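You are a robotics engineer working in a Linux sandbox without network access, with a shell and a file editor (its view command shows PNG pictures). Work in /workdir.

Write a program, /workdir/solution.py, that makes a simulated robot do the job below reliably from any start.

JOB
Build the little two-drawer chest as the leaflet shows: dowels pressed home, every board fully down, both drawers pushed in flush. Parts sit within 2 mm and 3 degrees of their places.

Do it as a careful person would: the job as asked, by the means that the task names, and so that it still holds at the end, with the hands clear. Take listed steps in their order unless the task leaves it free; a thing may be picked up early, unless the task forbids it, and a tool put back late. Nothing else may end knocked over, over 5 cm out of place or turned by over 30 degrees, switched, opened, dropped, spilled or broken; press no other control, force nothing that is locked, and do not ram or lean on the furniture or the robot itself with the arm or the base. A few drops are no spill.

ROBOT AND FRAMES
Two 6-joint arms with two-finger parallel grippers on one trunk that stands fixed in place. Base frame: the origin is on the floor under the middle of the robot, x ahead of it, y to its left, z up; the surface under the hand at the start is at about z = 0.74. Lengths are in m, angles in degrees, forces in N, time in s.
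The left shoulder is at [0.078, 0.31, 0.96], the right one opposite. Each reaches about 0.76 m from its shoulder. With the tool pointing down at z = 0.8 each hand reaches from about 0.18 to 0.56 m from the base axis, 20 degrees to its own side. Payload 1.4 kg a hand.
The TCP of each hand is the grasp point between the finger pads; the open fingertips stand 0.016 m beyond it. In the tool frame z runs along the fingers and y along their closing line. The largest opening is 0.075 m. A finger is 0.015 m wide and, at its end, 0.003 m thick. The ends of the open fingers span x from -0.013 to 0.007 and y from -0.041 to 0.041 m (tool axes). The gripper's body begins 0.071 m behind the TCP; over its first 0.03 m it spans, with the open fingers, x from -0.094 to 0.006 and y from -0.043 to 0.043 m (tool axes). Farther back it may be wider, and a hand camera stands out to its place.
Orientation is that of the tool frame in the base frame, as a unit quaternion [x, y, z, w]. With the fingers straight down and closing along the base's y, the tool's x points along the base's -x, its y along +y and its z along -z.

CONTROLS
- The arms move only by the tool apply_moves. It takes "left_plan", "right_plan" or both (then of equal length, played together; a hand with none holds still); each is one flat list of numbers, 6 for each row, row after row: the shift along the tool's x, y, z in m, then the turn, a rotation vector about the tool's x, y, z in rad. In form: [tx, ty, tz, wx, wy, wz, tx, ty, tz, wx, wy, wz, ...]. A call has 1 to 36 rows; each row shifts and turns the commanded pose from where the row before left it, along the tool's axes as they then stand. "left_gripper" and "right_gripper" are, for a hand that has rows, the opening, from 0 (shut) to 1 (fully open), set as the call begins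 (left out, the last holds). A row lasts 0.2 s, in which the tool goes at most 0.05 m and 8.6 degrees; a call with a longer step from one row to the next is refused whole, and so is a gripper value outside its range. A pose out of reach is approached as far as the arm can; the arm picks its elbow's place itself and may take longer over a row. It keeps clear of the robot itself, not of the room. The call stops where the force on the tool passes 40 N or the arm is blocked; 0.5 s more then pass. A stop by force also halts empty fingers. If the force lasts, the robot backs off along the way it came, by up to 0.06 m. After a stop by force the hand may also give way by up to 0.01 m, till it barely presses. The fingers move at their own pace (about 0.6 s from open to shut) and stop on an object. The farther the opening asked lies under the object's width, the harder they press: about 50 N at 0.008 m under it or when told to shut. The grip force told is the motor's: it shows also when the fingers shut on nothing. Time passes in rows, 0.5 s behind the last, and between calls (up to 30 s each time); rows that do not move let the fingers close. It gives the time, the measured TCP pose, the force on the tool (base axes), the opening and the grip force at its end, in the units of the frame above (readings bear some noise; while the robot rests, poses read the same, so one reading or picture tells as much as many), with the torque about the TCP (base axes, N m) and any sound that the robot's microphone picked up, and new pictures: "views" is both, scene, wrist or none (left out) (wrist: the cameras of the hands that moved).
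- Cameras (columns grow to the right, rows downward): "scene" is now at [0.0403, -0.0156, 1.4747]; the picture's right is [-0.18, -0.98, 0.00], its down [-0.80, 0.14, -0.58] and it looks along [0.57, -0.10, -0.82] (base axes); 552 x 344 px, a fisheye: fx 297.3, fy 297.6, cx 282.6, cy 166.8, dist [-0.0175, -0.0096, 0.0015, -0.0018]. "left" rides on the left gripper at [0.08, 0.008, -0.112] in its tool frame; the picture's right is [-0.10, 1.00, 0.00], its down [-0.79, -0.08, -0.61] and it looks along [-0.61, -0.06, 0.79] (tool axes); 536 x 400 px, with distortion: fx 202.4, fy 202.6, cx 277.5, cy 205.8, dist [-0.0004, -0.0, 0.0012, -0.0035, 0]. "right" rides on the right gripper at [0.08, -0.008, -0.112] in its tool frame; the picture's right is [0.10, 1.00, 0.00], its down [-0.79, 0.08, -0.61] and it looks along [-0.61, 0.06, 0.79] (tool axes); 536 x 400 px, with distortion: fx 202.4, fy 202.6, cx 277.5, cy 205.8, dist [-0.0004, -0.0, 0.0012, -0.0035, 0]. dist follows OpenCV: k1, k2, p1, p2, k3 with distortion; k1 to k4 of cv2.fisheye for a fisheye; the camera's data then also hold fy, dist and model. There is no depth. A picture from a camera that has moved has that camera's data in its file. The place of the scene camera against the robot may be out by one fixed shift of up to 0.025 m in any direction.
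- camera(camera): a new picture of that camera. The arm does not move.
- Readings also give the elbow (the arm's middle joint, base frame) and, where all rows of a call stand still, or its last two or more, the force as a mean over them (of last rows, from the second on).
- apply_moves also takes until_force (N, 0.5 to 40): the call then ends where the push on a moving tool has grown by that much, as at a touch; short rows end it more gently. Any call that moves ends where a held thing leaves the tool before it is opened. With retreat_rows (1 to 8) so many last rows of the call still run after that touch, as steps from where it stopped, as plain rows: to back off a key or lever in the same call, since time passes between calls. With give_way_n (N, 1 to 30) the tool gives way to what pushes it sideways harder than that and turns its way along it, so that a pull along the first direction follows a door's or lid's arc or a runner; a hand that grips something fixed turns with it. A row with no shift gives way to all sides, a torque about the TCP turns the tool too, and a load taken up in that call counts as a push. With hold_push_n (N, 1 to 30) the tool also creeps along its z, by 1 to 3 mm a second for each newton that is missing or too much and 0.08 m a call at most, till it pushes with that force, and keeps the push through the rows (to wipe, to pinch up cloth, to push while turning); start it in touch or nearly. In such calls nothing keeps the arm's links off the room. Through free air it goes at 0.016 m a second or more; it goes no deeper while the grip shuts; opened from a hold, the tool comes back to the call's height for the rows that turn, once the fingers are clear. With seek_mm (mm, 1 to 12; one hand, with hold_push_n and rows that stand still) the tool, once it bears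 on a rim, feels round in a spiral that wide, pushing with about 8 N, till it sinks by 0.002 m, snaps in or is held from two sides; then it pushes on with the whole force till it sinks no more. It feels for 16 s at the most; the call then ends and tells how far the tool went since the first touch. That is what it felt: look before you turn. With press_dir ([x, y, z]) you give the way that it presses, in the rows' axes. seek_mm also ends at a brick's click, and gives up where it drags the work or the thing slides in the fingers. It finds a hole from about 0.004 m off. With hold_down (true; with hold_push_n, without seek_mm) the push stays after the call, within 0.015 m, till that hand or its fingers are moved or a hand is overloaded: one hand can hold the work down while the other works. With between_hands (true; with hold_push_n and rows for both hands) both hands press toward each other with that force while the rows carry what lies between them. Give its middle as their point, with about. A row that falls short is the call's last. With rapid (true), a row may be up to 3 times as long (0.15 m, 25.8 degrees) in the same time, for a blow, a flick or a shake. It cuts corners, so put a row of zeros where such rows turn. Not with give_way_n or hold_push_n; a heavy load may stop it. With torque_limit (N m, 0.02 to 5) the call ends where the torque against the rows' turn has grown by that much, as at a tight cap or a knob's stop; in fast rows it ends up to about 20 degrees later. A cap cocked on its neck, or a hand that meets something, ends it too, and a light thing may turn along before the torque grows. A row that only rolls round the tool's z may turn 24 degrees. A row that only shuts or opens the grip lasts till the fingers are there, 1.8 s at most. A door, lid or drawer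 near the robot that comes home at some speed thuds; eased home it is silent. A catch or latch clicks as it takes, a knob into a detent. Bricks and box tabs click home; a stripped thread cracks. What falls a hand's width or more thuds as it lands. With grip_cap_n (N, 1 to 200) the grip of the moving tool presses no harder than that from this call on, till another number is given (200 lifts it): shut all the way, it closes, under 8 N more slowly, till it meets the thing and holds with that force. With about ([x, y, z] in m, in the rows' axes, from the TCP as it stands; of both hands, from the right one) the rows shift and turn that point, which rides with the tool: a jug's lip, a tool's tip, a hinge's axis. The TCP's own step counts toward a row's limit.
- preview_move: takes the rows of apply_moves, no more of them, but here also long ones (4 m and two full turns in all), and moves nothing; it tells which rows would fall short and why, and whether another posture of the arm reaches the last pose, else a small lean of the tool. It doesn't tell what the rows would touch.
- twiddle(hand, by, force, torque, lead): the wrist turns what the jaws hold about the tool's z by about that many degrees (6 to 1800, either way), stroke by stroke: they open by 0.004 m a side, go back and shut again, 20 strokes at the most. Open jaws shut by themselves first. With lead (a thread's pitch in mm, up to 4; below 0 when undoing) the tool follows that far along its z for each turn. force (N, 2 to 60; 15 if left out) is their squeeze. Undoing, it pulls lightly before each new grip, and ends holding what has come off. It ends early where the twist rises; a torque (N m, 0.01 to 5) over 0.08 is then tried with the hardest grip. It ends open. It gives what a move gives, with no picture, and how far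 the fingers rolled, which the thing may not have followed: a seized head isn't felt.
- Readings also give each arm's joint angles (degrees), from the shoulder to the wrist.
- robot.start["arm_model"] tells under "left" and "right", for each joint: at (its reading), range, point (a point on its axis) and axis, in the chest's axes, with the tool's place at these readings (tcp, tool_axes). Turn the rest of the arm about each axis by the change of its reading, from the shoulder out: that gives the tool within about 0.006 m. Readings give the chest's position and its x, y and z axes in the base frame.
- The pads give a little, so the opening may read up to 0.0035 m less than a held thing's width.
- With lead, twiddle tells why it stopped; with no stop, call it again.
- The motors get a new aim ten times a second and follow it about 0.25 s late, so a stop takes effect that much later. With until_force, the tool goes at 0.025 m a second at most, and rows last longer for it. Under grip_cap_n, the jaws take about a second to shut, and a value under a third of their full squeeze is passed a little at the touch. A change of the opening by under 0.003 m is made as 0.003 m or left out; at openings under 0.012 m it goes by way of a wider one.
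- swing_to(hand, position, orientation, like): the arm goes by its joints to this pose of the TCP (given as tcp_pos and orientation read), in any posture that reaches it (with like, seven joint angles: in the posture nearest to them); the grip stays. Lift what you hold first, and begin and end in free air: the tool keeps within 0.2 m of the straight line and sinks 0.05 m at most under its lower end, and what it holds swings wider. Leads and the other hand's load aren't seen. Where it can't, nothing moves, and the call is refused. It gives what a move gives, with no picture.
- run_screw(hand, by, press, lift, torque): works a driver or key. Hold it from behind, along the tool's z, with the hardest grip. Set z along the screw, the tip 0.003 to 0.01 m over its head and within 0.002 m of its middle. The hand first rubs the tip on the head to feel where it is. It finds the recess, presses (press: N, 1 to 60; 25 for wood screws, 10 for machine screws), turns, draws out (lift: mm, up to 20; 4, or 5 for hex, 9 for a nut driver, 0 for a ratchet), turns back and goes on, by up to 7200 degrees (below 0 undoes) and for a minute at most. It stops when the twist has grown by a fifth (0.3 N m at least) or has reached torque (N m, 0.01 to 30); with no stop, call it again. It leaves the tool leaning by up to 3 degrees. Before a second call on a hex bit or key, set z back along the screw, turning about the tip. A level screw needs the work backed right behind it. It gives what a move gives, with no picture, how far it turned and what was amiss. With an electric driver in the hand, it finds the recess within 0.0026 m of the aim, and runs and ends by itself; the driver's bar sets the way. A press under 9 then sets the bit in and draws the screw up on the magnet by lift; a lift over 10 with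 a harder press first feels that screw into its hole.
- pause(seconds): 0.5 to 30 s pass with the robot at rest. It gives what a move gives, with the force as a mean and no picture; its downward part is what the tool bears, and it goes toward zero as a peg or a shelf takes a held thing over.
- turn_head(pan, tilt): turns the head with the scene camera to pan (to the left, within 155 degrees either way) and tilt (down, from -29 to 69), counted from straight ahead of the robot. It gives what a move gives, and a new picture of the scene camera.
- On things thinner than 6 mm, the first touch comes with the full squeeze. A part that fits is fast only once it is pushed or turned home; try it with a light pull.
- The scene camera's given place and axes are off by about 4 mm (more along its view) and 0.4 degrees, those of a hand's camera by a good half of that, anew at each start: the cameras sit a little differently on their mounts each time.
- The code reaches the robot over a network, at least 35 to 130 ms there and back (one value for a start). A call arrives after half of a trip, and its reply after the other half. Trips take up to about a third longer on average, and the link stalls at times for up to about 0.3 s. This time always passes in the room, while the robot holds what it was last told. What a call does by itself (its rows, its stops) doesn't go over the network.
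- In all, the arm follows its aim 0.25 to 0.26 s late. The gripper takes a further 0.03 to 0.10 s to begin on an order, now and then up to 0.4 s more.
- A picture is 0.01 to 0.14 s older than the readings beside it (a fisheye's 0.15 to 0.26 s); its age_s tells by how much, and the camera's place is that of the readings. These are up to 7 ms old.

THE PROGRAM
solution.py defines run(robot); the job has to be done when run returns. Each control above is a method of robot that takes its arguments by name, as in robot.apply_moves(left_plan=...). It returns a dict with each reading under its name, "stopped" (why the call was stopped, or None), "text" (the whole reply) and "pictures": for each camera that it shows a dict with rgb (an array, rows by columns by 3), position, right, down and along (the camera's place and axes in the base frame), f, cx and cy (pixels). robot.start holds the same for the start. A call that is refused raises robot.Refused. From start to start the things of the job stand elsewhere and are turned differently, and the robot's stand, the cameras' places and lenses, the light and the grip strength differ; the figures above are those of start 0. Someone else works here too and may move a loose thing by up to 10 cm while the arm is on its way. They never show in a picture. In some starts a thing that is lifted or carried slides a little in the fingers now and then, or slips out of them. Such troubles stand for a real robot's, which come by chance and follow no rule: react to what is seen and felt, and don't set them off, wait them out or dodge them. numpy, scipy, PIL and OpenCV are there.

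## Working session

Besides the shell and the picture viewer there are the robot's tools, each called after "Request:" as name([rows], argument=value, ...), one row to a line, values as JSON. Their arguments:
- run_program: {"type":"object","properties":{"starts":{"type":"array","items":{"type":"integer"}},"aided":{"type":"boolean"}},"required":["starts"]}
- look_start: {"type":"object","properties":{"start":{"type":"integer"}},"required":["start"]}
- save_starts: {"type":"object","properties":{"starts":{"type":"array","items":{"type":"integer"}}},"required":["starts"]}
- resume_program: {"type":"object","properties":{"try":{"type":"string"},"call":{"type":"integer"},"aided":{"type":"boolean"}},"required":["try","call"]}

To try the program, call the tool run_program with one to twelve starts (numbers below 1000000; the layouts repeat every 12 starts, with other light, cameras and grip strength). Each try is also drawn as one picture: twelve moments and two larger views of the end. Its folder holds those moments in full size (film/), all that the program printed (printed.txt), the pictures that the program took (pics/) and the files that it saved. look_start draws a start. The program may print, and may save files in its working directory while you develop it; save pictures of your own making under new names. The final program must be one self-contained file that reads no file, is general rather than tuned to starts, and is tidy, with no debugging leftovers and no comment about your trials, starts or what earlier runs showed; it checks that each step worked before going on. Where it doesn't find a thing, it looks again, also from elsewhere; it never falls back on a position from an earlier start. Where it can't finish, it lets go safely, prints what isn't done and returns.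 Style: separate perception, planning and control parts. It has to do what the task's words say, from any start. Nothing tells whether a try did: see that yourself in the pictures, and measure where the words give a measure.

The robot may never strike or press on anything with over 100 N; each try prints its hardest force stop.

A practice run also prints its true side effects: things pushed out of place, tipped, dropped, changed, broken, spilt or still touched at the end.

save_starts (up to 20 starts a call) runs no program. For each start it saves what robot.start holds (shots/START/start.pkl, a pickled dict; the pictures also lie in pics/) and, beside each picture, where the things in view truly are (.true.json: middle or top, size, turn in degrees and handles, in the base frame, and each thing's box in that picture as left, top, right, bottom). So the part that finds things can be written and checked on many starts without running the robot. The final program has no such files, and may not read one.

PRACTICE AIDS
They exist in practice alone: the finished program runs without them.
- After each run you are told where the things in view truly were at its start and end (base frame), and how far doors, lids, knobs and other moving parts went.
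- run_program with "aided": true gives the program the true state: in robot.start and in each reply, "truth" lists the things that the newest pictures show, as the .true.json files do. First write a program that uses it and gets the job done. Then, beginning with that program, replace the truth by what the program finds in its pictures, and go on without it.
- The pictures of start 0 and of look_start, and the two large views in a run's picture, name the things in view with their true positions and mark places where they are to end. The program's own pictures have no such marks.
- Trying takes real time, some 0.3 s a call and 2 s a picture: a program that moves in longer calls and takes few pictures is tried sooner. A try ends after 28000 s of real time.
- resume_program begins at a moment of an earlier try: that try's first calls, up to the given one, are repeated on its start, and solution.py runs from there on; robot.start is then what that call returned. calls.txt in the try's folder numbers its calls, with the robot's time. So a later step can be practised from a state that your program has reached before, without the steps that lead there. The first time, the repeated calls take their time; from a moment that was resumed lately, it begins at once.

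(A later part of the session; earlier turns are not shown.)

Request:
run_program(starts=[96,97,98,99,100,101,102,103,104,105,106,107], aided=true)

```text
start 96: the program ran to its end; ended at 1295 s after 586 calls; force stops 0; side effects: dc dowel0 is still touched; picture: runs/030_start96/film.png
truly, at the start (base frame, m): chest plinth middle [0.62, 0.015, 0.757], turned -90.0 degrees; chest side middle [0.535, 0.294, 0.791], turned -90.0 degrees; chest partition middle [0.528, 0.2, 0.791], turned -90.0 degrees; chest side middle [0.535, 0.247, 0.791], turned -90.0 degrees; hardboard back middle [0.535, 0.337, 0.786], turned 0.0 degrees; chest top middle [0.435, 0.015, 0.794], turned -90.0 degrees; trinket drawer middle [0.451, -0.265, 0.785], turned -90.0 degrees; trinket drawer middle [0.623, -0.265, 0.785], turned -90.0 degrees; fluted dowel middle [0.51, -0.143, 0.753], turned 88.0 degrees; fluted dowel middle [0.46, -0.189, 0.753], turned 73.0 degrees; fluted dowel middle [0.709, -0.187, 0.753], turned 15.0 degrees; fluted dowel middle [0.67, -0.186, 0.753], turned -4.0 degrees; fluted dowel middle [0.737, -0.126, 0.744], turned 5.0 degrees; fluted dowel middle [0.534, -0.136, 0.753], turned 57.0 degrees; blue work board middle [0.535, 0.015, 0.757], turned -90.0 degrees; folded teal t-shirt middle [0.56, -0.483, 0.771], turned -89.0 degrees
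truly, at the end (base frame, m): chest plinth middle [0.484, -0.077, 0.792], turned 13.0 degrees; chest side middle [0.413, 0.292, 0.791], turned -89.0 degrees; chest partition middle [0.408, 0.198, 0.791], turned -89.0 degrees; chest side middle [0.414, 0.245, 0.791], turned -89.0 degrees; hardboard back middle [0.413, 0.335, 0.786], turned 1.0 degrees; chest top middle [0.317, 0.012, 0.794], turned -89.0 degrees; trinket drawer middle [0.289, -0.298, 0.785], turned -110.0 degrees; trinket drawer middle [0.507, -0.266, 0.785], turned -89.0 degrees; fluted dowel middle [0.291, -0.518, 0.951], turned -37.0 degrees; fluted dowel middle [0.497, -0.118, 0.802], turned -70.0 degrees; fluted dowel middle [0.601, -0.02, 0.77], turned -82.0 degrees; fluted dowel middle [0.737, -0.126, 0.744], turned 5.0 degrees; fluted dowel middle [0.616, -0.09, 0.766], turned 179.0 degrees; folded teal t-shirt middle [0.56, -0.483, 0.771], turned -89.0 degrees; purple t-shirt middle [0.579, 0.557, 0.773], its own corners (two of the hem, then the upper outer ends) [[0.601, 0.501, 0.741], [0.554, 0.551, 0.741], [0.59, 0.663, 0.744], [0.615, 0.585, 0.741]], the middle of its top edge [0.609, 0.57, 0.802], 18% lying open; folded teal t-shirt middle [0.568, -0.478, 0.75], turned -91.0 degrees
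FAILED set_dowels .py", line 3152, in g
    r=f(self,*a,**k)
  File "solution.py", line 2031, in relocate
    raise Trouble(f'the {part.name} is nowhere to be seen')
<run_path>.Trouble: the chest is nowhere to be seen

calls 586 t 1294.9 cpu 132

start 97: the program ran to its end; ended at 1510 s after 783 calls; force stops 1, the hardest at 40 N; side effects: dc dowel2 is still touched; picture: runs/030_start97/film.png
truly, at the start (base frame, m): chest plinth middle [0.585, 0.1, 0.757], turned -90.0 degrees; chest side middle [0.5, 0.379, 0.791], turned -90.0 degrees; chest partition middle [0.494, 0.285, 0.791], turned -90.0 degrees; chest side middle [0.5, 0.332, 0.791], turned -90.0 degrees; hardboard back middle [0.5, 0.422, 0.786], turned 0.0 degrees; chest top middle [0.4, 0.1, 0.794], turned -90.0 degrees; trinket drawer middle [0.415, -0.18, 0.785], turned -90.0 degrees; trinket drawer middle [0.56, -0.184, 0.785], turned 174.0 degrees; fluted dowel middle [0.445, -0.107, 0.753], turned 38.0 degrees; fluted dowel middle [0.377, -0.053, 0.753], turned 71.0 degrees; fluted dowel middle [0.385, -0.107, 0.753], turned -83.0 degrees; blue work board middle [0.5, 0.1, 0.757], turned -90.0 degrees; folded teal t-shirt middle [0.51, -0.433, 0.771], turned -89.0 degrees; folded teal t-shirt middle [0.518, -0.428, 0.75], turned -91.0 degrees
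truly, at the end (base frame, m): chest plinth middle [0.481, 0.101, 0.757], turned -90.0 degrees; chest partition middle [0.389, 0.286, 0.791], turned -90.0 degrees; chest top middle [0.296, 0.101, 0.794], turned -90.0 degrees; trinket drawer middle [0.255, -0.21, 0.785], turned -110.0 degrees; trinket drawer middle [0.458, -0.183, 0.785], turned 174.0 degrees; fluted dowel middle [0.44, -0.026, 0.77], turned 117.0 degrees; fluted dowel middle [0.491, -0.075, 0.856], turned 143.0 degrees; fluted dowel middle [0.698, 0.02, 0.744], turned 135.0 degrees; fluted dowel middle [0.512, -0.026, 0.77], turned -58.0 degrees; blue work board middle [0.396, 0.101, 0.757], turned -90.0 degrees; folded teal t-shirt middle [0.51, -0.433, 0.771], turned -89.0 degrees; folded teal t-shirt middle [0.518, -0.428, 0.75], turned -91.0 degrees; chest leaflet middle [0.851, 0.094, 0.873], turned -89.0 degrees
FAILED set_dowels ~~~~~~~~~~~~~~~^^^^^^^^^^^^^^^^^^^
  File "solution.py", line 2194, in grip
    raise Trouble(f'the {hand} fingers have missed their hold')
<run_path>.Trouble: the left fingers have missed their hold

calls 783 t 1509.9 cpu 93

start 98: the program ran to its end; ended at 2154 s after 1083 calls; force stops 0; side effects: none; picture: runs/030_start98/film.png
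truly, at the start (base frame, m): chest plinth middle [0.585, 0.2, 0.757], turned -90.0 degrees; chest side middle [0.5, 0.479, 0.791], turned -90.0 degrees; chest partition middle [0.493, 0.385, 0.791], turned -90.0 degrees; chest side middle [0.5, 0.432, 0.791], turned -90.0 degrees; hardboard back middle [0.5, 0.522, 0.786], turned 0.0 degrees; chest top middle [0.4, 0.2, 0.794], turned -90.0 degrees; trinket drawer middle [0.394, -0.1, 0.785], turned -7.0 degrees; trinket drawer middle [0.587, -0.08, 0.785], turned -90.0 degrees; fluted dowel middle [0.48, 0.022, 0.767], turned -76.0 degrees; fluted dowel middle [0.437, -0.002, 0.753], turned 68.0 degrees; fluted dowel middle [0.58, 0.053, 0.753], turned 52.0 degrees; blue work board middle [0.5, 0.2, 0.757], turned -90.0 degrees; folded teal t-shirt middle [0.51, -0.333, 0.771], turned -89.0 degrees; folded teal t-shirt middle [0.518, -0.328, 0.75], turned -91.0 degrees
truly, at the end (base frame, m): chest plinth middle [0.586, 0.204, 0.757], turned -89.0 degrees; chest side middle [0.583, 0.332, 0.808], turned -89.0 degrees; chest partition middle [0.579, 0.203, 0.808], turned -88.0 degrees; chest side middle [0.589, 0.076, 0.808], turned -88.0 degrees; chest top middle [0.585, 0.204, 0.861], turned -89.0 degrees; trinket drawer middle [0.567, 0.267, 0.802], turned -88.0 degrees; trinket drawer middle [0.569, 0.139, 0.802], turned -87.0 degrees; purple t-shirt middle [0.529, 0.708, 0.773], its own corners (two of the hem, then the upper outer ends) [[0.551, 0.651, 0.741], [0.504, 0.701, 0.741], [0.539, 0.813, 0.744], [0.565, 0.736, 0.741]], the middle of its top edge [0.559, 0.72, 0.802], 18% lying open; folded teal t-shirt middle [0.51, -0.333, 0.771], turned -89.0 degrees; folded teal t-shirt middle [0.518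, -0.328, 0.75], turned -91.0 degrees; blue work board middle [0.498, 0.199, 0.757], turned -90.0 degrees
set_dowels 603 1197; stand_uprights 750 1449; fit_back 830 1609; put_top_on 856 1666; slide_drawers_in 1047 2080; put_board_back 1081 2143; <lambda> 1083 2154; calls 1083 t 2153.7 cpu 134

start 99: the program ran to its end; ended at 1805 s after 893 calls; force stops 0; side effects: none; picture: runs/030_start99/film.png
truly, at the start (base frame, m): chest plinth middle [0.6, 0.04, 0.757], turned -90.0 degrees; chest side middle [0.516, 0.32, 0.791], turned -90.0 degrees; chest partition middle [0.509, 0.226, 0.791], turned -90.0 degrees; chest side middle [0.516, 0.273, 0.791], turned -90.0 degrees; hardboard back middle [0.516, 0.363, 0.786], turned 0.0 degrees; chest top middle [0.415, 0.041, 0.794], turned -90.0 degrees; trinket drawer middle [0.447, -0.275, 0.785], turned -92.0 degrees; trinket drawer middle [0.601, -0.24, 0.785], turned -90.0 degrees; fluted dowel middle [0.508, -0.168, 0.753], turned -148.0 degrees; fluted dowel middle [0.691, -0.105, 0.753], turned 167.0 degrees; fluted dowel middle [0.457, -0.179, 0.753], turned -43.0 degrees; fluted dowel middle [0.396, -0.113, 0.753], turned 98.0 degrees; blue work board middle [0.515, 0.041, 0.757], turned -90.0 degrees
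truly, at the end (base frame, m): chest plinth middle [0.598, 0.039, 0.757], turned -90.0 degrees; chest side middle [0.599, 0.168, 0.808], turned -90.0 degrees; chest partition middle [0.592, 0.039, 0.808], turned -90.0 degrees; chest side middle [0.597, -0.088, 0.808], turned -90.0 degrees; chest top middle [0.598, 0.04, 0.861], turned -90.0 degrees; trinket drawer middle [0.58, -0.024, 0.802], turned -90.0 degrees; trinket drawer middle [0.58, 0.104, 0.802], turned -92.0 degrees; folded teal t-shirt middle [0.51, -0.483, 0.771], turned -89.0 degrees; purple t-shirt middle [0.529, 0.557, 0.773], its own corners (two of the hem, then the upper outer ends) [[0.551, 0.501, 0.741], [0.504, 0.551, 0.741], [0.54, 0.663, 0.744], [0.565, 0.585, 0.741]], the middle of its top edge [0.559, 0.57, 0.802], 18% lying open; folded teal t-shirt middle [0.518, -0.478, 0.75], turned -91.0 degrees
set_dowels 505 997; stand_uprights 640 1258; fit_back 703 1387; put_top_on 741 1463; slide_drawers_in 855 1730; put_board_back 891 1796; <lambda> 893 1805; calls 893 t 1805.2 cpu 108

start 100: the program ran to its end; ended at 1777 s after 897 calls; force stops 0; side effects: none; picture: runs/030_start100/film.png
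truly, at the start (base frame, m): chest plinth middle [0.584, 0.198, 0.757], turned -89.0 degrees; chest side middle [0.493, 0.475, 0.791], turned -89.0 degrees; chest partition middle [0.488, 0.381, 0.791], turned -89.0 degrees; chest side middle [0.494, 0.428, 0.791], turned -89.0 degrees; hardboard back middle [0.492, 0.518, 0.786], turned 1.0 degrees; chest top middle [0.399, 0.193, 0.794], turned -89.0 degrees; trinket drawer middle [0.377, -0.116, 0.785], turned -76.0 degrees; trinket drawer middle [0.542, -0.086, 0.785], turned 17.0 degrees; fluted dowel middle [0.437, -0.013, 0.753], turned 87.0 degrees; fluted dowel middle [0.398, -0.015, 0.753], turned -171.0 degrees; fluted dowel middle [0.474, 0.041, 0.753], turned 84.0 degrees; fluted dowel middle [0.702, 0.056, 0.744], turned -166.0 degrees; blue work board middle [0.499, 0.196, 0.757], turned -89.0 degrees; folded teal t-shirt middle [0.51, -0.333, 0.771], turned -89.0 degrees; folded teal t-shirt middle [0.518, -0.328, 0.75], turned -91.0 degrees
truly, at the end (base frame, m): chest plinth middle [0.493, 0.2, 0.757], turned -88.0 degrees; chest side middle [0.489, 0.327, 0.808], turned -88.0 degrees; chest partition middle [0.486, 0.2, 0.808], turned -88.0 degrees; chest side middle [0.498, 0.073, 0.808], turned -88.0 degrees; hardboard back middle [0.397, 0.52, 0.786], turned 2.0 degrees; chest top middle [0.307, 0.195, 0.794], turned -88.0 degrees; trinket drawer middle [0.288, -0.116, 0.785], turned -75.0 degrees; trinket drawer middle [0.453, -0.083, 0.785], turned 18.0 degrees; blue work board middle [0.407, 0.198, 0.757], turned -88.0 degrees; purple t-shirt middle [0.529, 0.707, 0.773], its own corners (two of the hem, then the upper outer ends) [[0.551, 0.651, 0.741], [0.504, 0.701, 0.741],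 [0.54, 0.813, 0.744], [0.565, 0.735, 0.741]], the middle of its top edge [0.559, 0.72, 0.802], 18% lying open; folded teal t-shirt middle [0.51, -0.333, 0.771], turned -89.0 degrees; folded teal t-shirt middle [0.518, -0.328, 0.75], turned -91.0 degrees
set_dowels 681 1397; stand_uprights 854 1706; FAILED fit_back k(back)
    ~~~~~~~~~~~~~~^^^^^^
  File "solution.py", line 2683, in take_back
    raise Trouble('no hand can bring the back to its place')
<run_path>.Trouble: no hand can bring the back to its place

calls 897 t 1777.5 cpu 102

start 101: the program ran to its end; ended at 1875 s after 903 calls; force stops 0; side effects: none; picture: runs/030_start101/film.png
truly, at the start (base frame, m): chest plinth middle [0.597, 0.155, 0.757], turned -91.0 degrees; chest side middle [0.518, 0.436, 0.791], turned -91.0 degrees; chest partition middle [0.509, 0.342, 0.791], turned -91.0 degrees; chest side middle [0.517, 0.389, 0.791], turned -91.0 degrees; hardboard back middle [0.519, 0.479, 0.786], turned -1.0 degrees; chest top middle [0.412, 0.159, 0.794], turned -91.0 degrees; trinket drawer middle [0.421, -0.121, 0.785], turned -91.0 degrees; trinket drawer middle [0.613, -0.173, 0.785], turned -96.0 degrees; fluted dowel middle [0.408, -0.019, 0.767], turned -91.0 degrees; fluted dowel middle [0.487, -0.048, 0.753], turned 76.0 degrees; fluted dowel middle [0.585, -0.044, 0.753], turned 76.0 degrees; fluted dowel middle [0.497, 0.025, 0.753], turned 10.0 degrees; fluted dowel middle [0.688, 0.011, 0.753], turned 151.0 degrees; blue work board middle [0.512, 0.157, 0.757], turned -91.0 degrees; folded teal t-shirt middle [0.51, -0.383, 0.771], turned -89.0 degrees; folded teal t-shirt middle [0.518, -0.378, 0.75], turned -91.0 degrees
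truly, at the end (base frame, m): chest plinth middle [0.594, 0.154, 0.757], turned -92.0 degrees; chest side middle [0.598, 0.282, 0.808], turned -92.0 degrees; chest partition middle [0.587, 0.154, 0.808], turned -91.0 degrees; chest side middle [0.59, 0.026, 0.808], turned -92.0 degrees; chest top middle [0.593, 0.154, 0.861], turned -92.0 degrees; trinket drawer middle [0.578, 0.218, 0.802], turned -91.0 degrees; trinket drawer middle [0.574, 0.091, 0.802], turned -91.0 degrees; folded teal t-shirt middle [0.51, -0.383, 0.771], turned -89.0 degrees; purple t-shirt middle [0.529, 0.658, 0.773], its own corners (two of the hem, then the upper outer ends) [[0.551, 0.601, 0.741], [0.504, 0.651, 0.741], [0.539, 0.763, 0.744], [0.565, 0.686, 0.741]], the middle of its top edge [0.559, 0.67, 0.802], 18% lying open; folded teal t-shirt middle [0.518, -0.378, 0.75], turned -91.0 degrees
set_dowels 506 994; stand_uprights 598 1180; fit_back 671 1331; put_top_on 703 1408; slide_drawers_in 867 1801; put_board_back 901 1864; <lambda> 903 1875; calls 903 t 1875.2 cpu 114

start 102: the program ran to its end; ended at 2004 s after 995 calls; force stops 0; side effects: none; picture: runs/030_start102/film.png
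truly, at the start (base frame, m): chest plinth middle [0.588, -0.048, 0.757], turned -92.0 degrees; chest side middle [0.512, 0.234, 0.791], turned -92.0 degrees; chest partition middle [0.503, 0.14, 0.791], turned -92.0 degrees; chest side middle [0.511, 0.187, 0.791], turned -92.0 degrees; hardboard back middle [0.514, 0.277, 0.786], turned -2.0 degrees; chest top middle [0.403, -0.041, 0.794], turned -92.0 degrees; trinket drawer middle [0.401, -0.335, 0.785], turned -156.0 degrees; trinket drawer middle [0.58, -0.328, 0.785], turned -92.0 degrees; fluted dowel middle [0.42, -0.194, 0.753], turned 112.0 degrees; fluted dowel middle [0.537, -0.196, 0.753], turned 50.0 degrees; fluted dowel middle [0.682, -0.267, 0.75], turned -33.0 degrees; purple t-shirt middle [0.529, 0.457, 0.773], its own corners (two of the hem, then the upper outer ends) [[0.551, 0.401, 0.741], [0.504, 0.451, 0.741], [0.54, 0.563, 0.744], [0.565, 0.485, 0.741]], the middle of its top edge [0.559, 0.47, 0.802], 18% lying open; blue work board middle [0.503, -0.045, 0.757], turned -92.0 degrees
truly, at the end (base frame, m): chest plinth middle [0.58, -0.047, 0.757], turned -92.0 degrees; chest side middle [0.585, 0.08, 0.808], turned -92.0 degrees; chest partition middle [0.574, -0.047, 0.808], turned -92.0 degrees; chest side middle [0.575, -0.175, 0.808], turned -92.0 degrees; chest top middle [0.58, -0.047, 0.861], turned -92.0 degrees; trinket drawer middle [0.565, 0.018, 0.802], turned -92.0 degrees; trinket drawer middle [0.56, -0.111, 0.802], turned -92.0 degrees; folded teal t-shirt middle [0.51, -0.583, 0.771], turned -89.0 degrees; purple t-shirt middle [0.529, 0.457, 0.773], its own corners (two of the hem, then the upper outer ends) [[0.551, 0.401, 0.741], [0.504, 0.451, 0.741],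 [0.54, 0.563, 0.744], [0.565, 0.485, 0.741]], the middle of its top edge [0.559, 0.47, 0.802], 18% lying open; folded teal t-shirt middle [0.518, -0.578, 0.75], turned -91.0 degrees
set_dowels 548 1056; stand_uprights 703 1366; fit_back 764 1495; put_top_on 794 1567; slide_drawers_in 960 1934; put_board_back 993 1994; <lambda> 995 2004; calls 995 t 2004.2 cpu 132

start 103: the program ran to its end; ended at 2197 s after 1133 calls; force stops 0; side effects: none; picture: runs/030_start103/film.png
truly, at the start (base frame, m): chest plinth middle [0.571, 0.168, 0.757], turned -89.0 degrees; chest side middle [0.482, 0.446, 0.791], turned -89.0 degrees; chest partition middle [0.477, 0.352, 0.791], turned -89.0 degrees; chest side middle [0.483, 0.399, 0.791], turned -89.0 degrees; hardboard back middle [0.482, 0.489, 0.786], turned 1.0 degrees; chest top middle [0.386, 0.166, 0.794], turned -89.0 degrees; trinket drawer middle [0.404, -0.114, 0.785], turned -89.0 degrees; trinket drawer middle [0.607, -0.119, 0.785], turned -146.0 degrees; fluted dowel middle [0.395, -0.045, 0.753], turned 62.0 degrees; fluted dowel middle [0.483, 0.054, 0.753], turned 76.0 degrees; fluted dowel middle [0.678, 0.117, 0.744], turned 14.0 degrees; folded teal t-shirt middle [0.51, -0.383, 0.771], turned -89.0 degrees; folded teal t-shirt middle [0.518, -0.378, 0.75], turned -91.0 degrees; purple t-shirt middle [0.529, 0.658, 0.773], its own corners (two of the hem, then the upper outer ends) [[0.551, 0.601, 0.741], [0.504, 0.651, 0.741], [0.539, 0.763, 0.744], [0.565, 0.686, 0.741]], the middle of its top edge [0.559, 0.67, 0.802], 18% lying open
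truly, at the end (base frame, m): chest plinth middle [0.569, 0.168, 0.757], turned -90.0 degrees; chest side middle [0.568, 0.296, 0.808], turned -90.0 degrees; chest partition middle [0.563, 0.168, 0.808], turned -89.0 degrees; chest side middle [0.57, 0.04, 0.808], turned -90.0 degrees; chest top middle [0.569, 0.168, 0.861], turned -89.0 degrees; trinket drawer middle [0.552, 0.105, 0.802], turned -89.0 degrees; trinket drawer middle [0.551, 0.231, 0.802], turned -89.0 degrees; folded teal t-shirt middle [0.51, -0.383, 0.771], turned -89.0 degrees; purple t-shirt middle [0.529, 0.658, 0.773], its own corners (two of the hem, then the upper outer ends) [[0.551, 0.601, 0.741], [0.504, 0.651, 0.741], [0.539, 0.763, 0.744], [0.565, 0.686, 0.741]], the middle of its top edge [0.559, 0.67, 0.802], 18% lying open; folded teal t-shirt middle [0.518, -0.378, 0.75], turned -91.0 degrees
set_dowels 720 1367; stand_uprights 853 1632; fit_back 893 1722; put_top_on 940 1801; slide_drawers_in 1097 2126; put_board_back 1131 2187; <lambda> 1133 2197; calls 1133 t 2196.7 cpu 136

start 104: the program ran to its end; ended at 1877 s after 927 calls; force stops 0; side effects: none; picture: runs/030_start104/film.png
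truly, at the start (base frame, m): chest plinth middle [0.6, -0.011, 0.757], turned -91.0 degrees; chest side middle [0.521, 0.269, 0.791], turned -91.0 degrees; chest partition middle [0.512, 0.175, 0.791], turned -91.0 degrees; chest side middle [0.52, 0.222, 0.791], turned -91.0 degrees; hardboard back middle [0.521, 0.312, 0.786], turned -1.0 degrees; chest top middle [0.415, -0.008, 0.794], turned -91.0 degrees; trinket drawer middle [0.425, -0.288, 0.785], turned -91.0 degrees; trinket drawer middle [0.568, -0.29, 0.785], turned 178.0 degrees; fluted dowel middle [0.504, -0.115, 0.753], turned 95.0 degrees; fluted dowel middle [0.429, -0.216, 0.753], turned 95.0 degrees; blue work board middle [0.515, -0.01, 0.757], turned -91.0 degrees; folded teal t-shirt middle [0.51, -0.533, 0.771], turned -89.0 degrees; folded teal t-shirt middle [0.519, -0.528, 0.75], turned -91.0 degrees
truly, at the end (base frame, m): chest plinth middle [0.598, -0.011, 0.757], turned -92.0 degrees; chest side middle [0.602, 0.117, 0.808], turned -92.0 degrees; chest partition middle [0.591, -0.011, 0.808], turned -92.0 degrees; chest side middle [0.594, -0.139, 0.808], turned -92.0 degrees; chest top middle [0.597, -0.011, 0.861], turned -92.0 degrees; trinket drawer middle [0.581, 0.054, 0.802], turned -93.0 degrees; trinket drawer middle [0.578, -0.074, 0.802], turned -91.0 degrees; folded teal t-shirt middle [0.51, -0.533, 0.771], turned -89.0 degrees; purple t-shirt middle [0.529, 0.508, 0.773], its own corners (two of the hem, then the upper outer ends) [[0.551, 0.451, 0.741], [0.504, 0.501, 0.741], [0.539, 0.613, 0.744], [0.565, 0.536, 0.741]], the middle of its top edge [0.559, 0.52, 0.802], 18% lying open; folded teal t-shirt middle [0.519, -0.528, 0.75], turned -91.0 degrees
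set_dowels 517 1011; stand_uprights 659 1288; fit_back 723 1427; put_top_on 755 1500; slide_drawers_in 891 1804; put_board_back 925 1867; <lambda> 927 1877; calls 927 t 1877.0 cpu 114

start 105: the program ran to its end; ended at 1855 s after 916 calls; force stops 0; side effects: none; picture: runs/030_start105/film.png
truly, at the start (base frame, m): chest plinth middle [0.585, 0.1, 0.757], turned -90.0 degrees; chest side middle [0.5, 0.379, 0.791], turned -90.0 degrees; chest partition middle [0.494, 0.285, 0.791], turned -90.0 degrees; chest side middle [0.5, 0.332, 0.791], turned -90.0 degrees; hardboard back middle [0.5, 0.422, 0.786], turned 0.0 degrees; chest top middle [0.4, 0.1, 0.794], turned -90.0 degrees; trinket drawer middle [0.415, -0.18, 0.785], turned -90.0 degrees; trinket drawer middle [0.582, -0.2, 0.785], turned 78.0 degrees; fluted dowel middle [0.442, -0.048, 0.753], turned -50.0 degrees; fluted dowel middle [0.478, -0.049, 0.753], turned 87.0 degrees; fluted dowel middle [0.585, -0.056, 0.753], turned 99.0 degrees; fluted dowel middle [0.522, -0.103, 0.753], turned 95.0 degrees; blue work board middle [0.5, 0.1, 0.757], turned -90.0 degrees; folded teal t-shirt middle [0.51, -0.433, 0.771], turned -89.0 degrees; folded teal t-shirt middle [0.518, -0.428, 0.75], turned -91.0 degrees
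truly, at the end (base frame, m): chest plinth middle [0.578, 0.1, 0.757], turned -90.0 degrees; chest side middle [0.578, 0.228, 0.808], turned -91.0 degrees; chest partition middle [0.571, 0.1, 0.808], turned -90.0 degrees; chest side middle [0.578, -0.028, 0.808], turned -90.0 degrees; chest top middle [0.577, 0.1, 0.861], turned -90.0 degrees; trinket drawer middle [0.56, 0.037, 0.802], turned -90.0 degrees; trinket drawer middle [0.559, 0.164, 0.802], turned -92.0 degrees; folded teal t-shirt middle [0.51, -0.433, 0.771], turned -89.0 degrees; purple t-shirt middle [0.529, 0.607, 0.773], its own corners (two of the hem, then the upper outer ends) [[0.551, 0.551, 0.741], [0.504, 0.601, 0.741], [0.54, 0.713, 0.744], [0.565, 0.635, 0.741]], the middle of its top edge [0.559, 0.62, 0.802], 18% lying open; folded teal t-shirt middle [0.518, -0.428, 0.75], turned -91.0 degrees
set_dowels 496 973; stand_uprights 629 1227; fit_back 699 1384; put_top_on 738 1457; slide_drawers_in 883 1785; put_board_back 914 1846; <lambda> 916 1855; calls 916 t 1855.4 cpu 117

start 106: the program ran to its end; ended at 2032 s after 1058 calls; force stops 1, the hardest at 40 N; side effects: none; picture: runs/030_start106/film.png
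truly, at the start (base frame, m): chest plinth middle [0.585, -0.05, 0.757], turned -90.0 degrees; chest side middle [0.5, 0.229, 0.791], turned -90.0 degrees; chest partition middle [0.493, 0.135, 0.791], turned -90.0 degrees; chest side middle [0.5, 0.182, 0.791], turned -90.0 degrees; hardboard back middle [0.5, 0.272, 0.786], turned 0.0 degrees; chest top middle [0.4, -0.05, 0.794], turned -90.0 degrees; trinket drawer middle [0.397, -0.354, 0.785], turned -157.0 degrees; trinket drawer middle [0.687, -0.346, 0.785], turned -104.0 degrees; fluted dowel middle [0.416, -0.201, 0.753], turned -71.0 degrees; fluted dowel middle [0.44, -0.228, 0.767], turned -90.0 degrees; fluted dowel middle [0.498, -0.277, 0.753], turned -57.0 degrees; fluted dowel middle [0.557, -0.292, 0.753], turned -79.0 degrees; fluted dowel middle [0.707, -0.133, 0.744], turned -21.0 degrees; purple t-shirt middle [0.529, 0.457, 0.773], its own corners (two of the hem, then the upper outer ends) [[0.551, 0.401, 0.741], [0.504, 0.451, 0.741], [0.54, 0.563, 0.744], [0.565, 0.485, 0.741]], the middle of its top edge [0.559, 0.47, 0.802], 18% lying open; blue work board middle [0.5, -0.05, 0.757], turned -90.0 degrees
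truly, at the end (base frame, m): chest plinth middle [0.577, -0.049, 0.757], turned -90.0 degrees; chest side middle [0.576, 0.079, 0.808], turned -90.0 degrees; chest partition middle [0.571, -0.049, 0.808], turned -90.0 degrees; chest side middle [0.578, -0.177, 0.808], turned -89.0 degrees; chest top middle [0.577, -0.049, 0.861], turned -90.0 degrees; trinket drawer middle [0.559, -0.113, 0.802], turned -89.0 degrees; trinket drawer middle [0.558, 0.015, 0.802], turned -91.0 degrees; folded teal t-shirt middle [0.51, -0.583, 0.771], turned -89.0 degrees; purple t-shirt middle [0.529, 0.457, 0.773], its own corners (two of the hem, then the upper outer ends) [[0.551, 0.401, 0.741], [0.504, 0.451, 0.741], [0.54, 0.563, 0.744], [0.565, 0.485, 0.741]], the middle of its top edge [0.559, 0.47, 0.802], 18% lying open; folded teal t-shirt middle [0.518, -0.578, 0.75], turned -91.0 degrees
set_dowels 564 1073; stand_uprights 755 1389; fit_back 822 1534; put_top_on 884 1657; slide_drawers_in 1020 1952; put_board_back 1056 2021; <lambda> 1058 2032; calls 1058 t 2032.0 cpu 122

start 107: the program ran to its end; ended at 1462 s after 738 calls; force stops 0; side effects: dc back is still touched; picture: runs/030_start107/film.png
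truly, at the start (base frame, m): chest plinth middle [0.635, -0.05, 0.757], turned -90.0 degrees; chest side middle [0.55, 0.229, 0.791], turned -90.0 degrees; chest partition middle [0.543, 0.135, 0.791], turned -90.0 degrees; chest side middle [0.55, 0.182, 0.791], turned -90.0 degrees; hardboard back middle [0.55, 0.272, 0.786], turned 0.0 degrees; chest top middle [0.45, -0.05, 0.794], turned -90.0 degrees; trinket drawer middle [0.424, -0.352, 0.785], turned -138.0 degrees; trinket drawer middle [0.642, -0.362, 0.785], turned -101.0 degrees; fluted dowel middle [0.552, -0.256, 0.753], turned 55.0 degrees; fluted dowel middle [0.703, -0.229, 0.753], turned -54.0 degrees; fluted dowel middle [0.45, -0.205, 0.753], turned 82.0 degrees; fluted dowel middle [0.743, -0.127, 0.744], turned 2.0 degrees; fluted dowel middle [0.556, -0.204, 0.753], turned 70.0 degrees; blue work board middle [0.55, -0.05, 0.757], turned -90.0 degrees; purple t-shirt middle [0.579, 0.457, 0.773], its own corners (two of the hem, then the upper outer ends) [[0.601, 0.401, 0.741], [0.554, 0.451, 0.741], [0.59, 0.563, 0.744], [0.615, 0.485, 0.741]], the middle of its top edge [0.609, 0.47, 0.802], 18% lying open
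truly, at the end (base frame, m): chest plinth middle [0.463, -0.05, 0.757], turned -90.0 degrees; chest side middle [0.463, 0.078, 0.808], turned -90.0 degrees; chest partition middle [0.457, -0.05, 0.808], turned -90.0 degrees; chest side middle [0.462, -0.177, 0.808], turned -90.0 degrees; hardboard back middle [0.303, 0.04, 0.852], turned -85.0 degrees; chest top middle [0.277, -0.018, 0.794], turned -90.0 degrees; trinket drawer middle [0.253, -0.351, 0.785], turned -138.0 degrees; trinket drawer middle [0.47, -0.362, 0.785], turned -101.0 degrees; blue work board middle [0.378, -0.049, 0.757], turned -90.0 degrees; folded teal t-shirt middle [0.56, -0.583, 0.771], turned -89.0 degrees; folded teal t-shirt middle [0.568, -0.578, 0.75], turned -91.0 degrees
set_dowels 548 1073; stand_uprights 706 1397; FAILED fit_back File "solution.py", line 3152, in g
    r=f(self,*a,**k)
  File "solution.py", line 1844, in move
    raise Trouble(f'the {hand} hand does not reach')
<run_path>.Trouble: the left hand does not reach

calls 738 t 1462.3 cpu 81
```

```bash
cd /workdir; cat dev/lg.sh; ls runs/030_start96 | head -30; grep -n '==\|TROUBLE\|DESYNC' runs/030_start96/log.txt | cut -c1-170 | tail -75
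```

```text
#!/bin/bash
# usage: lg.sh RUN from to [regex] [width]
awk -v a=$2 -v b=$3 '{n=substr($1,2)+0} /^\[/ && n>=a && n<=b' /workdir/runs/$1/log.txt | grep -E "${4:-.}" | sed -E "s/np.float64//g;s/ unseen \[\]//;s/, /,/g;s/\.0([],])/\1/g;s/; the commanded pose is now the measured one//g;s/the (left|right) tool went since the first touch/went/;s/,'stopped in row [0-9]+ \((left|right) hand\)': '[^']*'//;s/it sank and bears again,or is held from two sides/SANK/;s/stopped in row/row/;s/^\[([0-9]+) [0-9]+s\]/\1/" | cut -c1-${5:-190}
calls.txt
film
film.png
log.pkl
log.txt
ov
pics
printed.txt
solution.py
226:[334 650s] == join dowel ([-42.5, -0.5, 20.9], [0.0, -0.0, 0.0]) ([43.0, 0.2, 21.0], -81.0, 2) ([84.9, 0.4, 0.3], [-0.0, 0.0, 0.0]) ([85.0, -0.5, 8.0], 0.0, 0)
227:[334 650s] == pick [-26.3, -155.1, 4.1] [113.8, -128.0, 21.0] right -3.1 True known 2 empty 2
235:[346 668s] == lay_out ('right', [5.0, 0.0, 12.9], [-0.01, 1.0, -0.0], 30.0)
240:[353 685s] == pick [-112.1, -91.3, 44.0] [-112.6, -90.0, 44.0] left -0.2 False known 2 empty 2
246:[363 708s] == hand_over ('left', [8.9, 0.2, 11.4], [0.99, 0.01, -0.15], 12.0)
260:[389 759s] == insert ('right', [1.2, -0.2, 18.0], [0.41, -0.01, 0.91], 12.5) (30, 0)
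269:[410 792s] TROUBLE the dowel has not found its hole
270:[410 792s] == recover 
271:[415 799s] == insert ('right', [0.8, 0.0, 18.5], [0.39, -0.0, 0.92], 12.5) (30, 0)
275:[424 810s] TROUBLE the chest is not where it was
276:[424 810s] == recover 
277:[427 815s] == relocate ['chest']
279:[431 830s] == recognise chest left False ([85.0, 0.0, 0.0], [0.0, 0.0, 0.0]) ([-152.8, -500.4, 182.0], -67.0, 4)
281:[433 836s] == recognise chest left False ([85.0, 0.6, 0.2], [0.0, -0.0, 0.0]) ([-152.8, -500.4, 182.0], -67.0, 4)
282:[435 845s] == recognise chest None False ([85.0, 0.6, 0.2], [0.0, -0.0, 0.0]) ([-152.8, -500.4, 182.0], -67.0, 4)
283:[435 845s] TROUBLE the chest is nowhere to be seen
284:[435 845s] == recover 
285:[439 854s] == relocate ['chest']
286:[442 865s] DESYNC ('right',) [ 0.   0.1 -0.4 -1.4 -2.8  1.5]
288:[443 866s] == recognise chest right False ([85.0, 0.0, 0.0], [0.0, 0.0, 0.0]) ([22.8, -11.4, 122.0], -40.0, 24)
290:[448 881s] == recognise chest None False ([85.0, 0.6, 0.2], [0.0, -0.0, 0.0]) ([-152.8, -500.4, 181.0], -64.0, 9)
291:[448 881s] TROUBLE the chest is nowhere to be seen
292:[448 881s] == recover 
293:[452 890s] == relocate ['chest']
296:[460 911s] == recognise chest None False ([85.0, 0.6, 0.2], [0.0, -0.0, 0.0]) ([-150.8, -500.4, 179.0], -66.0, 8)
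297:[460 911s] TROUBLE the chest is nowhere to be seen
298:[460 911s] == recover 
299:[464 920s] == relocate ['chest']
302:[471 945s] == recognise chest left False ([85.0, 0.6, 0.2], [0.0, -0.0, 0.0]) ([-147.8, -502.5, 177.0], -64.0, 9)
303:[473 954s] == recognise chest None False ([85.0, 0.6, 0.2], [0.0, -0.0, 0.0]) ([-147.8, -502.5, 177.0], -64.0, 9)
304:[473 954s] TROUBLE the chest is nowhere to be seen
305:[473 954s] == recover 
306:[477 962s] == relocate ['chest']
309:[484 988s] == recognise chest left False ([85.0, 0.6, 0.2], [0.0, -0.0, 0.0]) ([-146.8, -503.5, 177.0], -64.0, 11)
310:[486 997s] == recognise chest None False ([85.0, 0.6, 0.2], [0.0, -0.0, 0.0]) ([-146.8, -503.5, 177.0], -64.0, 11)
311:[486 997s] TROUBLE the chest is nowhere to be seen
312:[486 997s] == recover 
313:[490 1005s] == relocate ['chest']
316:[497 1028s] == recognise chest left False ([85.0, 0.6, 0.2], [0.0, -0.0, 0.0]) ([-147.8, -502.5, 176.0], -64.0, 12)
317:[499 1038s] == recognise chest None False ([85.0, 0.6, 0.2], [0.0, -0.0, 0.0]) ([-147.8, -502.5, 176.0], -64.0, 12)
318:[499 1038s] TROUBLE the chest is nowhere to be seen
319:[499 1038s] == recover 
320:[503 1046s] == relocate ['chest']
323:[511 1072s] == recognise chest None False ([85.0, 0.6, 0.2], [0.0, -0.0, 0.0]) ([65.4, -91.2, 43.0], 102.0, 17)
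324:[511 1072s] TROUBLE the chest is nowhere to be seen
325:[511 1072s] == recover 
326:[515 1081s] == relocate ['chest']
328:[519 1092s] == recognise chest right False ([85.0, 0.0, 0.0], [0.0, 0.0, 0.0]) ([65.4, -91.2, 43.0], 102.0, 17)
330:[524 1113s] == recognise chest None False ([85.0, 0.6, 0.2], [0.0, -0.0, 0.0]) ([65.4, -91.2, 43.0], 102.0, 17)
331:[524 1113s] TROUBLE the chest is nowhere to be seen
332:[524 1113s] == recover 
333:[528 1120s] == relocate ['chest']
336:[536 1142s] == recognise chest None False ([85.0, 0.6, 0.2], [0.0, -0.0, 0.0]) ([65.4, -91.2, 43.0], 102.0, 17)
337:[536 1142s] TROUBLE the chest is nowhere to be seen
338:[536 1142s] == recover 
339:[540 1150s] == relocate ['chest']
342:[548 1173s] == recognise chest None False ([85.0, 0.6, 0.2], [0.0, -0.0, 0.0]) ([65.4, -91.2, 43.0], 102.0, 17)
343:[548 1173s] TROUBLE the chest is nowhere to be seen
344:[548 1173s] == recover 
345:[552 1181s] == relocate ['chest']
347:[556 1192s] == recognise chest right False ([85.0, 0.0, 0.0], [0.0, 0.0, 0.0]) ([65.4, -91.2, 43.0], 102.0, 17)
349:[558 1197s] == recognise chest right False ([85.0, 0.6, 0.2], [0.0, -0.0, 0.0]) ([65.4, -91.2, 43.0], 102.0, 17)
350:[560 1206s] == recognise chest None False ([85.0, 0.6, 0.2], [0.0, -0.0, 0.0]) ([65.4, -91.2, 43.0], 102.0, 17)
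351:[560 1206s] TROUBLE the chest is nowhere to be seen
352:[560 1206s] == recover 
353:[564 1214s] == relocate ['chest']
356:[571 1239s] == recognise chest right False ([85.0, 0.6, 0.2], [0.0, -0.0, 0.0]) ([65.4, -91.2, 43.0], 102.0, 17)
357:[573 1249s] == recognise chest None False ([85.0, 0.6, 0.2], [0.0, -0.0, 0.0]) ([65.4, -91.2, 43.0], 102.0, 17)
358:[573 1249s] TROUBLE the chest is nowhere to be seen
359:[573 1249s] == recover 
360:[577 1258s] == relocate ['chest']
362:[581 1270s] == recognise chest left False ([85.0, 0.0, 0.0], [0.0, 0.0, 0.0]) ([65.4, -91.2, 43.0], 102.0, 17)
364:[584 1286s] == recognise chest right False ([85.0, 0.6, 0.2], [0.0, -0.0, 0.0]) ([65.4, -91.2, 43.0], 102.0, 17)
365:[586 1295s] == recognise chest None False ([85.0, 0.6, 0.2], [0.0, -0.0, 0.0]) ([65.4, -91.2, 43.0], 102.0, 17)
366:[586 1295s] TROUBLE the chest is nowhere to be seen
```

View /workdir/runs/030_start96/film.png

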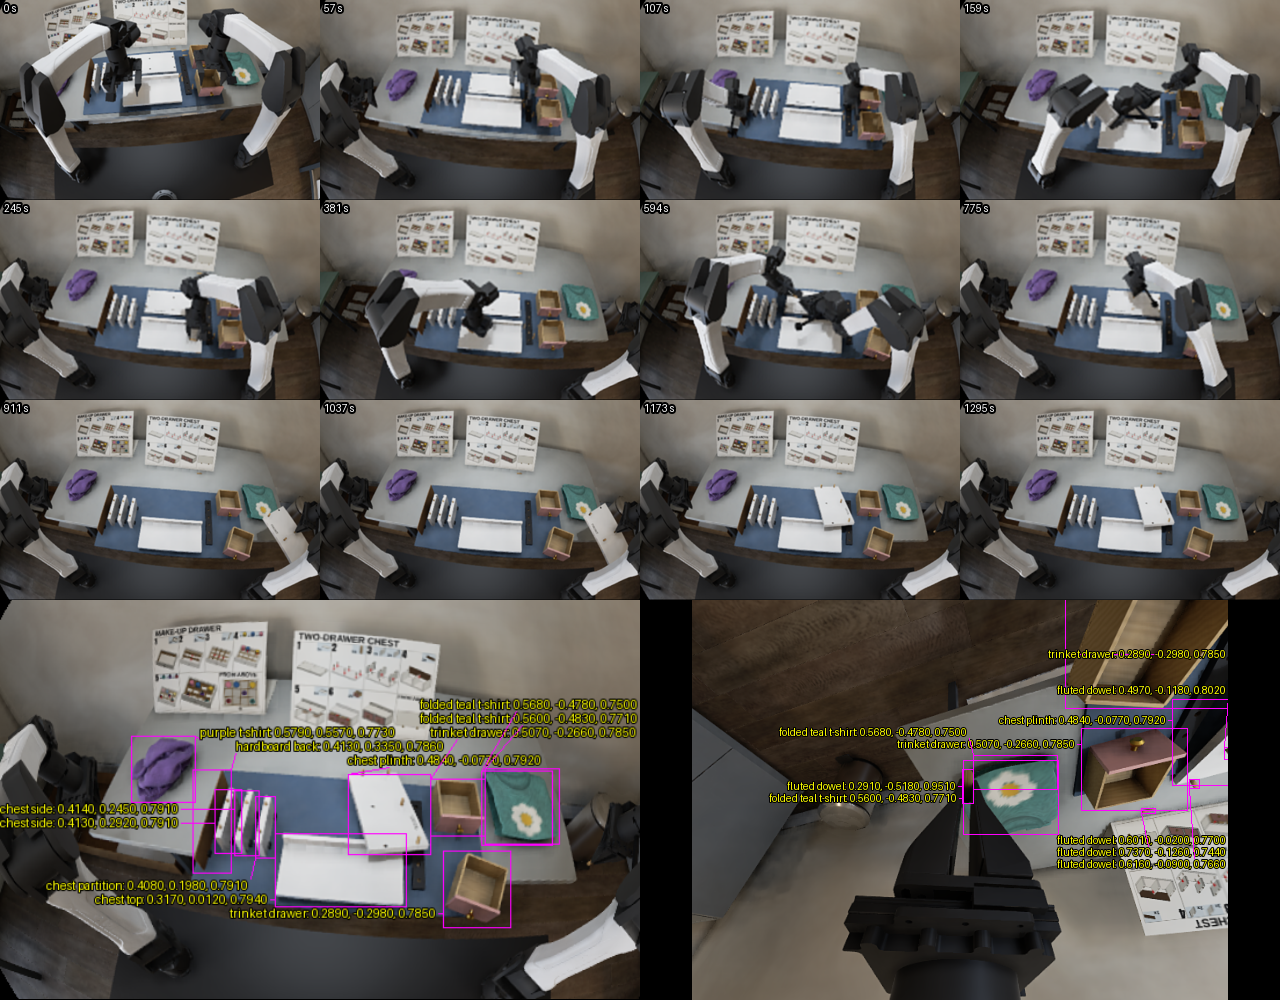

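```bash
cd /workdir; dev/lg.sh 030_start96 363 427 . 330; grep -n '^40[0-9]\|^41[0-9]' runs/030_start96/calls.txt | cut -c1-200 | head -30
```

```text
363 look l [(146,155)] ('held',(15,14),[8.9,0.2,11.4],[0.99,0.01,-0.15])
363 == hand_over ('left',[8.9,0.2,11.4],[0.99,0.01,-0.15],12.0)
365 look l [(307,334)] ('held',(15,11),[8.8,0.2,11.3],[0.99,-0,-0.15])
367 look lr [(288,314),(155,167)] ('held',(26,20),[8.9,0.2,11.2],[0.99,-0.01,-0.15])
369 settle r [0,0.3,0.3]
370 look lr [(268,297),(138,156)] ('held',(26,21),[9,0.2,11],[0.99,-0.01,-0.16])
374 settle r [-0.7,-0.1,-2.1]
375 look lr [(254,277),(150,165)] ('held',(24,18),[8.9,0.2,11],[0.99,-0.01,-0.15])
379 settle r [-0.2,0.3,0.8]
382 settle r [0.4,-0.1,0.6]
383 look lr [(222,244),(134,153)] ('held',(14,11),[9,0.2,11.1],[0.99,-0.01,-0.15])
384 fingers r 0.0 6.7 tip [35.4,129.1,129.8]
385 fingers l 20.0 20.4 tip [45.4,133.5,124.7]
387 look lr [(241,258),(124,137)] ('held',(20,15),[1.3,-0.1,18.1],[0.4,-0,0.91])
389 look r [(128,138)] ('held',(10,9),[1.2,-0.2,18],[0.41,-0.01,0.91])
389 == insert ('right',[1.2,-0.2,18],[0.41,-0.01,0.91],12.5) (30,0)
391 look r [(223,237)] ('held',(10,8),[0.9,-0,18.3],[0.39,-0.01,0.92])
397 settle r [-2.9,-2.1,-3.6]
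398 look r [(196,219)] ('held',(10,8),[0.9,0,18.3],[0.39,-0,0.92])
404 settle r [-1,0,0.2]
405 look r [(201,219)] ('held',(10,8),[0.8,0,18.5],[0.39,-0,0.92])
406   ! {'stopped': 'row 8 (right hand): SANK','went': [0.0078,0.006,-0.0089]}
406 press r (22,) False [3,3,7] [122,4.7,22.4] [([122.2,4.9,19.8],[-57.1,169.4,1])]
409 look r [(139,148)] ('held',(1,1),[0.8,0,18.5],[0.39,-0,0.92])
410 TROUBLE the dowel has not found its hole
410 == recover 
415 == insert ('right',[0.8,0,18.5],[0.39,-0,0.92],12.5) (30,0)
417 look r [(121,238)] unseen [('work board',(24,6)),('chest',(101,13))] ('held',(8,7),[-0.9,0.4,18.4],[0.32,0.01,0.95])
423 settle r [0.3,0.4,1.5]
424 look r [(121,233)] unseen [('work board',(21,5)),('chest',(102,15))] ('held',(7,6),[-1,0.4,18.4],[0.32,0.01,0.95])
424 TROUBLE the chest is not where it was
424 == recover 
427 == relocate ['chest']
400:400 777.5 s apply_moves
401:401 778.9 s apply_moves
402:402 780.1 s apply_moves
403:403 781.3 s apply_moves
404:404 782.3 s apply_moves
405:405 783.1 s apply_moves
406:406 787.5 s apply_moves
407:407 788.3 s swing_to
408:408 789.3 s apply_moves
409:409 790.1 s apply_moves
410:410 792.0 s apply_moves
411:411 792.8 s swing_to
412:412 793.8 s apply_moves
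413:413 796.0 s apply_moves
414:414 797.2 s apply_moves
415:415 799.2 s apply_moves
416:416 800.4 s apply_moves
417:417 801.2 s apply_moves
418:418 803.1 s apply_moves
419:419 804.5 s apply_moves
```

```bash
cd /workdir; cat dev/probe.py | head -80; cat dev/cr.py; ls runs/030_start96/pics | awk -F_ '$1>385 && $1<425' | grep png | tr '\n' ' '
```

```text
import types,traceback
def register():
    m=types.ModuleType(Part.__module__); m.__dict__.update(globals()); sys.modules[Part.__module__]=m
def strip(r):
    o=dict(r); o.pop('text',None)
    if 'pictures' in o: o['pictures']={c:{k:v for k,v in p.items() if k!='rgb'} for c,p in o['pictures'].items()}
    return o
LOGF=None
def say(*a):
    global LOGF
    LOGF=LOGF or open('log.txt','a'); print(f'[{P.n} {P.t:.0f}s]',*a,file=LOGF,flush=True)
class Probe:
    def __init__(s,robot): s.robot=robot; s.start=robot.start; s.Refused=robot.Refused; s.n=0; s.t=0; s.log=[('start',{},strip(s.start))]; s.truth={}; s.note(s.start); s.looks=0
    def note(s,r):
        s.t=r.get('t',s.t); s.force={h:np.round(r.get(h+'_wrist_force',[0,0,0])).astype(int).tolist() for h in HANDS}
        if 'truth' in r: s.truth=r['truth']
    def __getattr__(s,name):
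        if name.startswith('__'): raise AttributeError(name)
        def f(**k):
            s.n+=1; r=getattr(s.robot,name)(**k); s.log.append((name,k,strip(r))); s.note(r)
            odd={a:b for a,b in r.items() if a=='heard' or ' hand' in a or 'went since' in a or (a=='stopped' and b)}
            if odd: say('  !',odd)
            return r
        return f
class Pk(pickle.Pickler):
    def persistent_id(s,o): return 'robot' if isinstance(o,Probe) else None
class Un(pickle.Unpickler):
    def persistent_id(s,o): return None
    def persistent_load(s,i): return P
def keep(job,name):
    register(); f=open(name+'.ck','wb'); Pk(f).dump((job,P.n)); f.close(); say('checkpoint',name)
def load(name):
    register(); job,P.n=Un(open('/workdir/runs/'+name+'.ck','rb')).load(); return job
def mm(v): return (np.asarray(v)*1e3).round(1).tolist()
def true_board():
    tb=[t for t in P.truth if 'work board' in t['name']]
    if tb: P.B=pose([tb[0]['centre'][0],tb[0]['centre'][1],0.749],rot_z((tb[0]['yaw']+90)*DEG))
    return P.__dict__.get('B')
def true_of(part):
    B=true_board(); key=part.name.split()[-1].replace('chest','plinth'); ts=[t for t in P.truth if key in t['name']]
    if B is None or not ts: return None,
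    cs=[apply(inverse(B),t['centre']) for t in ts]; i=int(np.argmin([np.linalg.norm(c-part.pose[:3,3]) for c in cs]))
    return mm(cs[i]),float(round(ts[i]['yaw']-heading(B)/DEG+90,1)),ts[i]['tilt']
def wrap(cls,name,after=None,before=None):
    f=getattr(cls,name)
    def g(self,*a,**k):
        if before: before(self,*a,**k)
        r=f(self,*a,**k)
        if after: after(self,r,*a,**k)
        return r
    setattr(cls,name,g)
def after_look(rig,r,*hands):
    os.makedirs('ov',exist_ok=True)
    for p in r[0]:
        cv2.imwrite(f'ov/{P.n:04d}_{p.hand[0]}.jpg',overlay(p,2,txt=f'{P.n} {p.hand}'),[1,88])
    c=r[0][0].counts; tr=[(int((p.outline.trust>0.4).sum()),len(p.outline.trust)) for p in r[0]]
    say('look',''.join(h[0] for h in hands),tr,'unseen',[(p.name,c[p]) for p in c if c[p][0]>=10 and p not in r[1]],*[('held',c[p],mm(p.grip[:3,3]),p.grip[:3,2].round(2).tolist()) for p in c if p.hand])
def after_settle(rig,r,hand,goal,point=TIP_MIDDLE,*a,**k): say('settle',hand[0],mm(apply(rig.tool(hand),point)-apply(goal,point)))
_seek=seek
def seek(pictures,part,others):
    r=_seek(pictures,part,others)
    if r is not None: say('  stray',part.name,pictures[0].counts[part],mm(r[:3,3]-part.pose[:3,3]),round(np.linalg.norm(step_between(r,part.pose)[3:])/DEG,1))
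    return r
def trouble_init(self,*a): Exception.__init__(self,*a); say('TROUBLE',*a)
def instrument(robot):
    global P
    P=Probe(robot); wrap(Rig,'look',after_look); wrap(Rig,'settle',after_settle); Trouble.__init__=trouble_init
    return P
def finish():
    pickle.dump(P.log,open('log.pkl','wb')); print('calls',P.n,'t',P.t,'cpu',round(time.process_time()))
import sys,cv2,numpy as np
# usage: cr.py run cols scale name[:x,y,w,h]... : montage of overlays
run,cols,sc=sys.argv[1],int(sys.argv[2]),float(sys.argv[3]); ims=[]
import glob
for a in sys.argv[4:]:
    n,*c=a.split(':'); f=glob.glob(f'/workdir/runs/{run}/ov/{int(n.rstrip("lr")):04d}_{n[-1] if n[-1] in "lr" else "?"}.jpg')[0]; im=cv2.imread(f)
    if c: x,y,w,h=map(int,c[0].split(',')); im=im[y:y+h,x:x+w]
    im=cv2.resize(im,None,fx=sc,fy=sc,interpolation=cv2.INTER_AREA); cv2.putText(im,n,(5,im.shape[0]-6),0,0.5,(0,255,255),1); ims.append(im)
H=max(i.shape[0] for i in ims);W=max(i.shape[1] for i in ims)
ims=[cv2.copyMakeBorder(i,0,H-i.shape[0],0,W-i.shape[1],0) for i in ims]
while len(ims)%cols: ims.append(np.zeros_like(ims[0]))
cv2.imwrite('/tmp/a.png',np.vstack([np.hstack(ims[r:r+cols]) for r in range(0,len(ims),cols)]))
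389_right.png 393_right.png 395_right.png 400_right.png 405_left.png 407_left.png 411_left.png 413_left.png 415_left.png 415_right.png 418_left.png 418_right.png 424_left.png 424_right.png 
```

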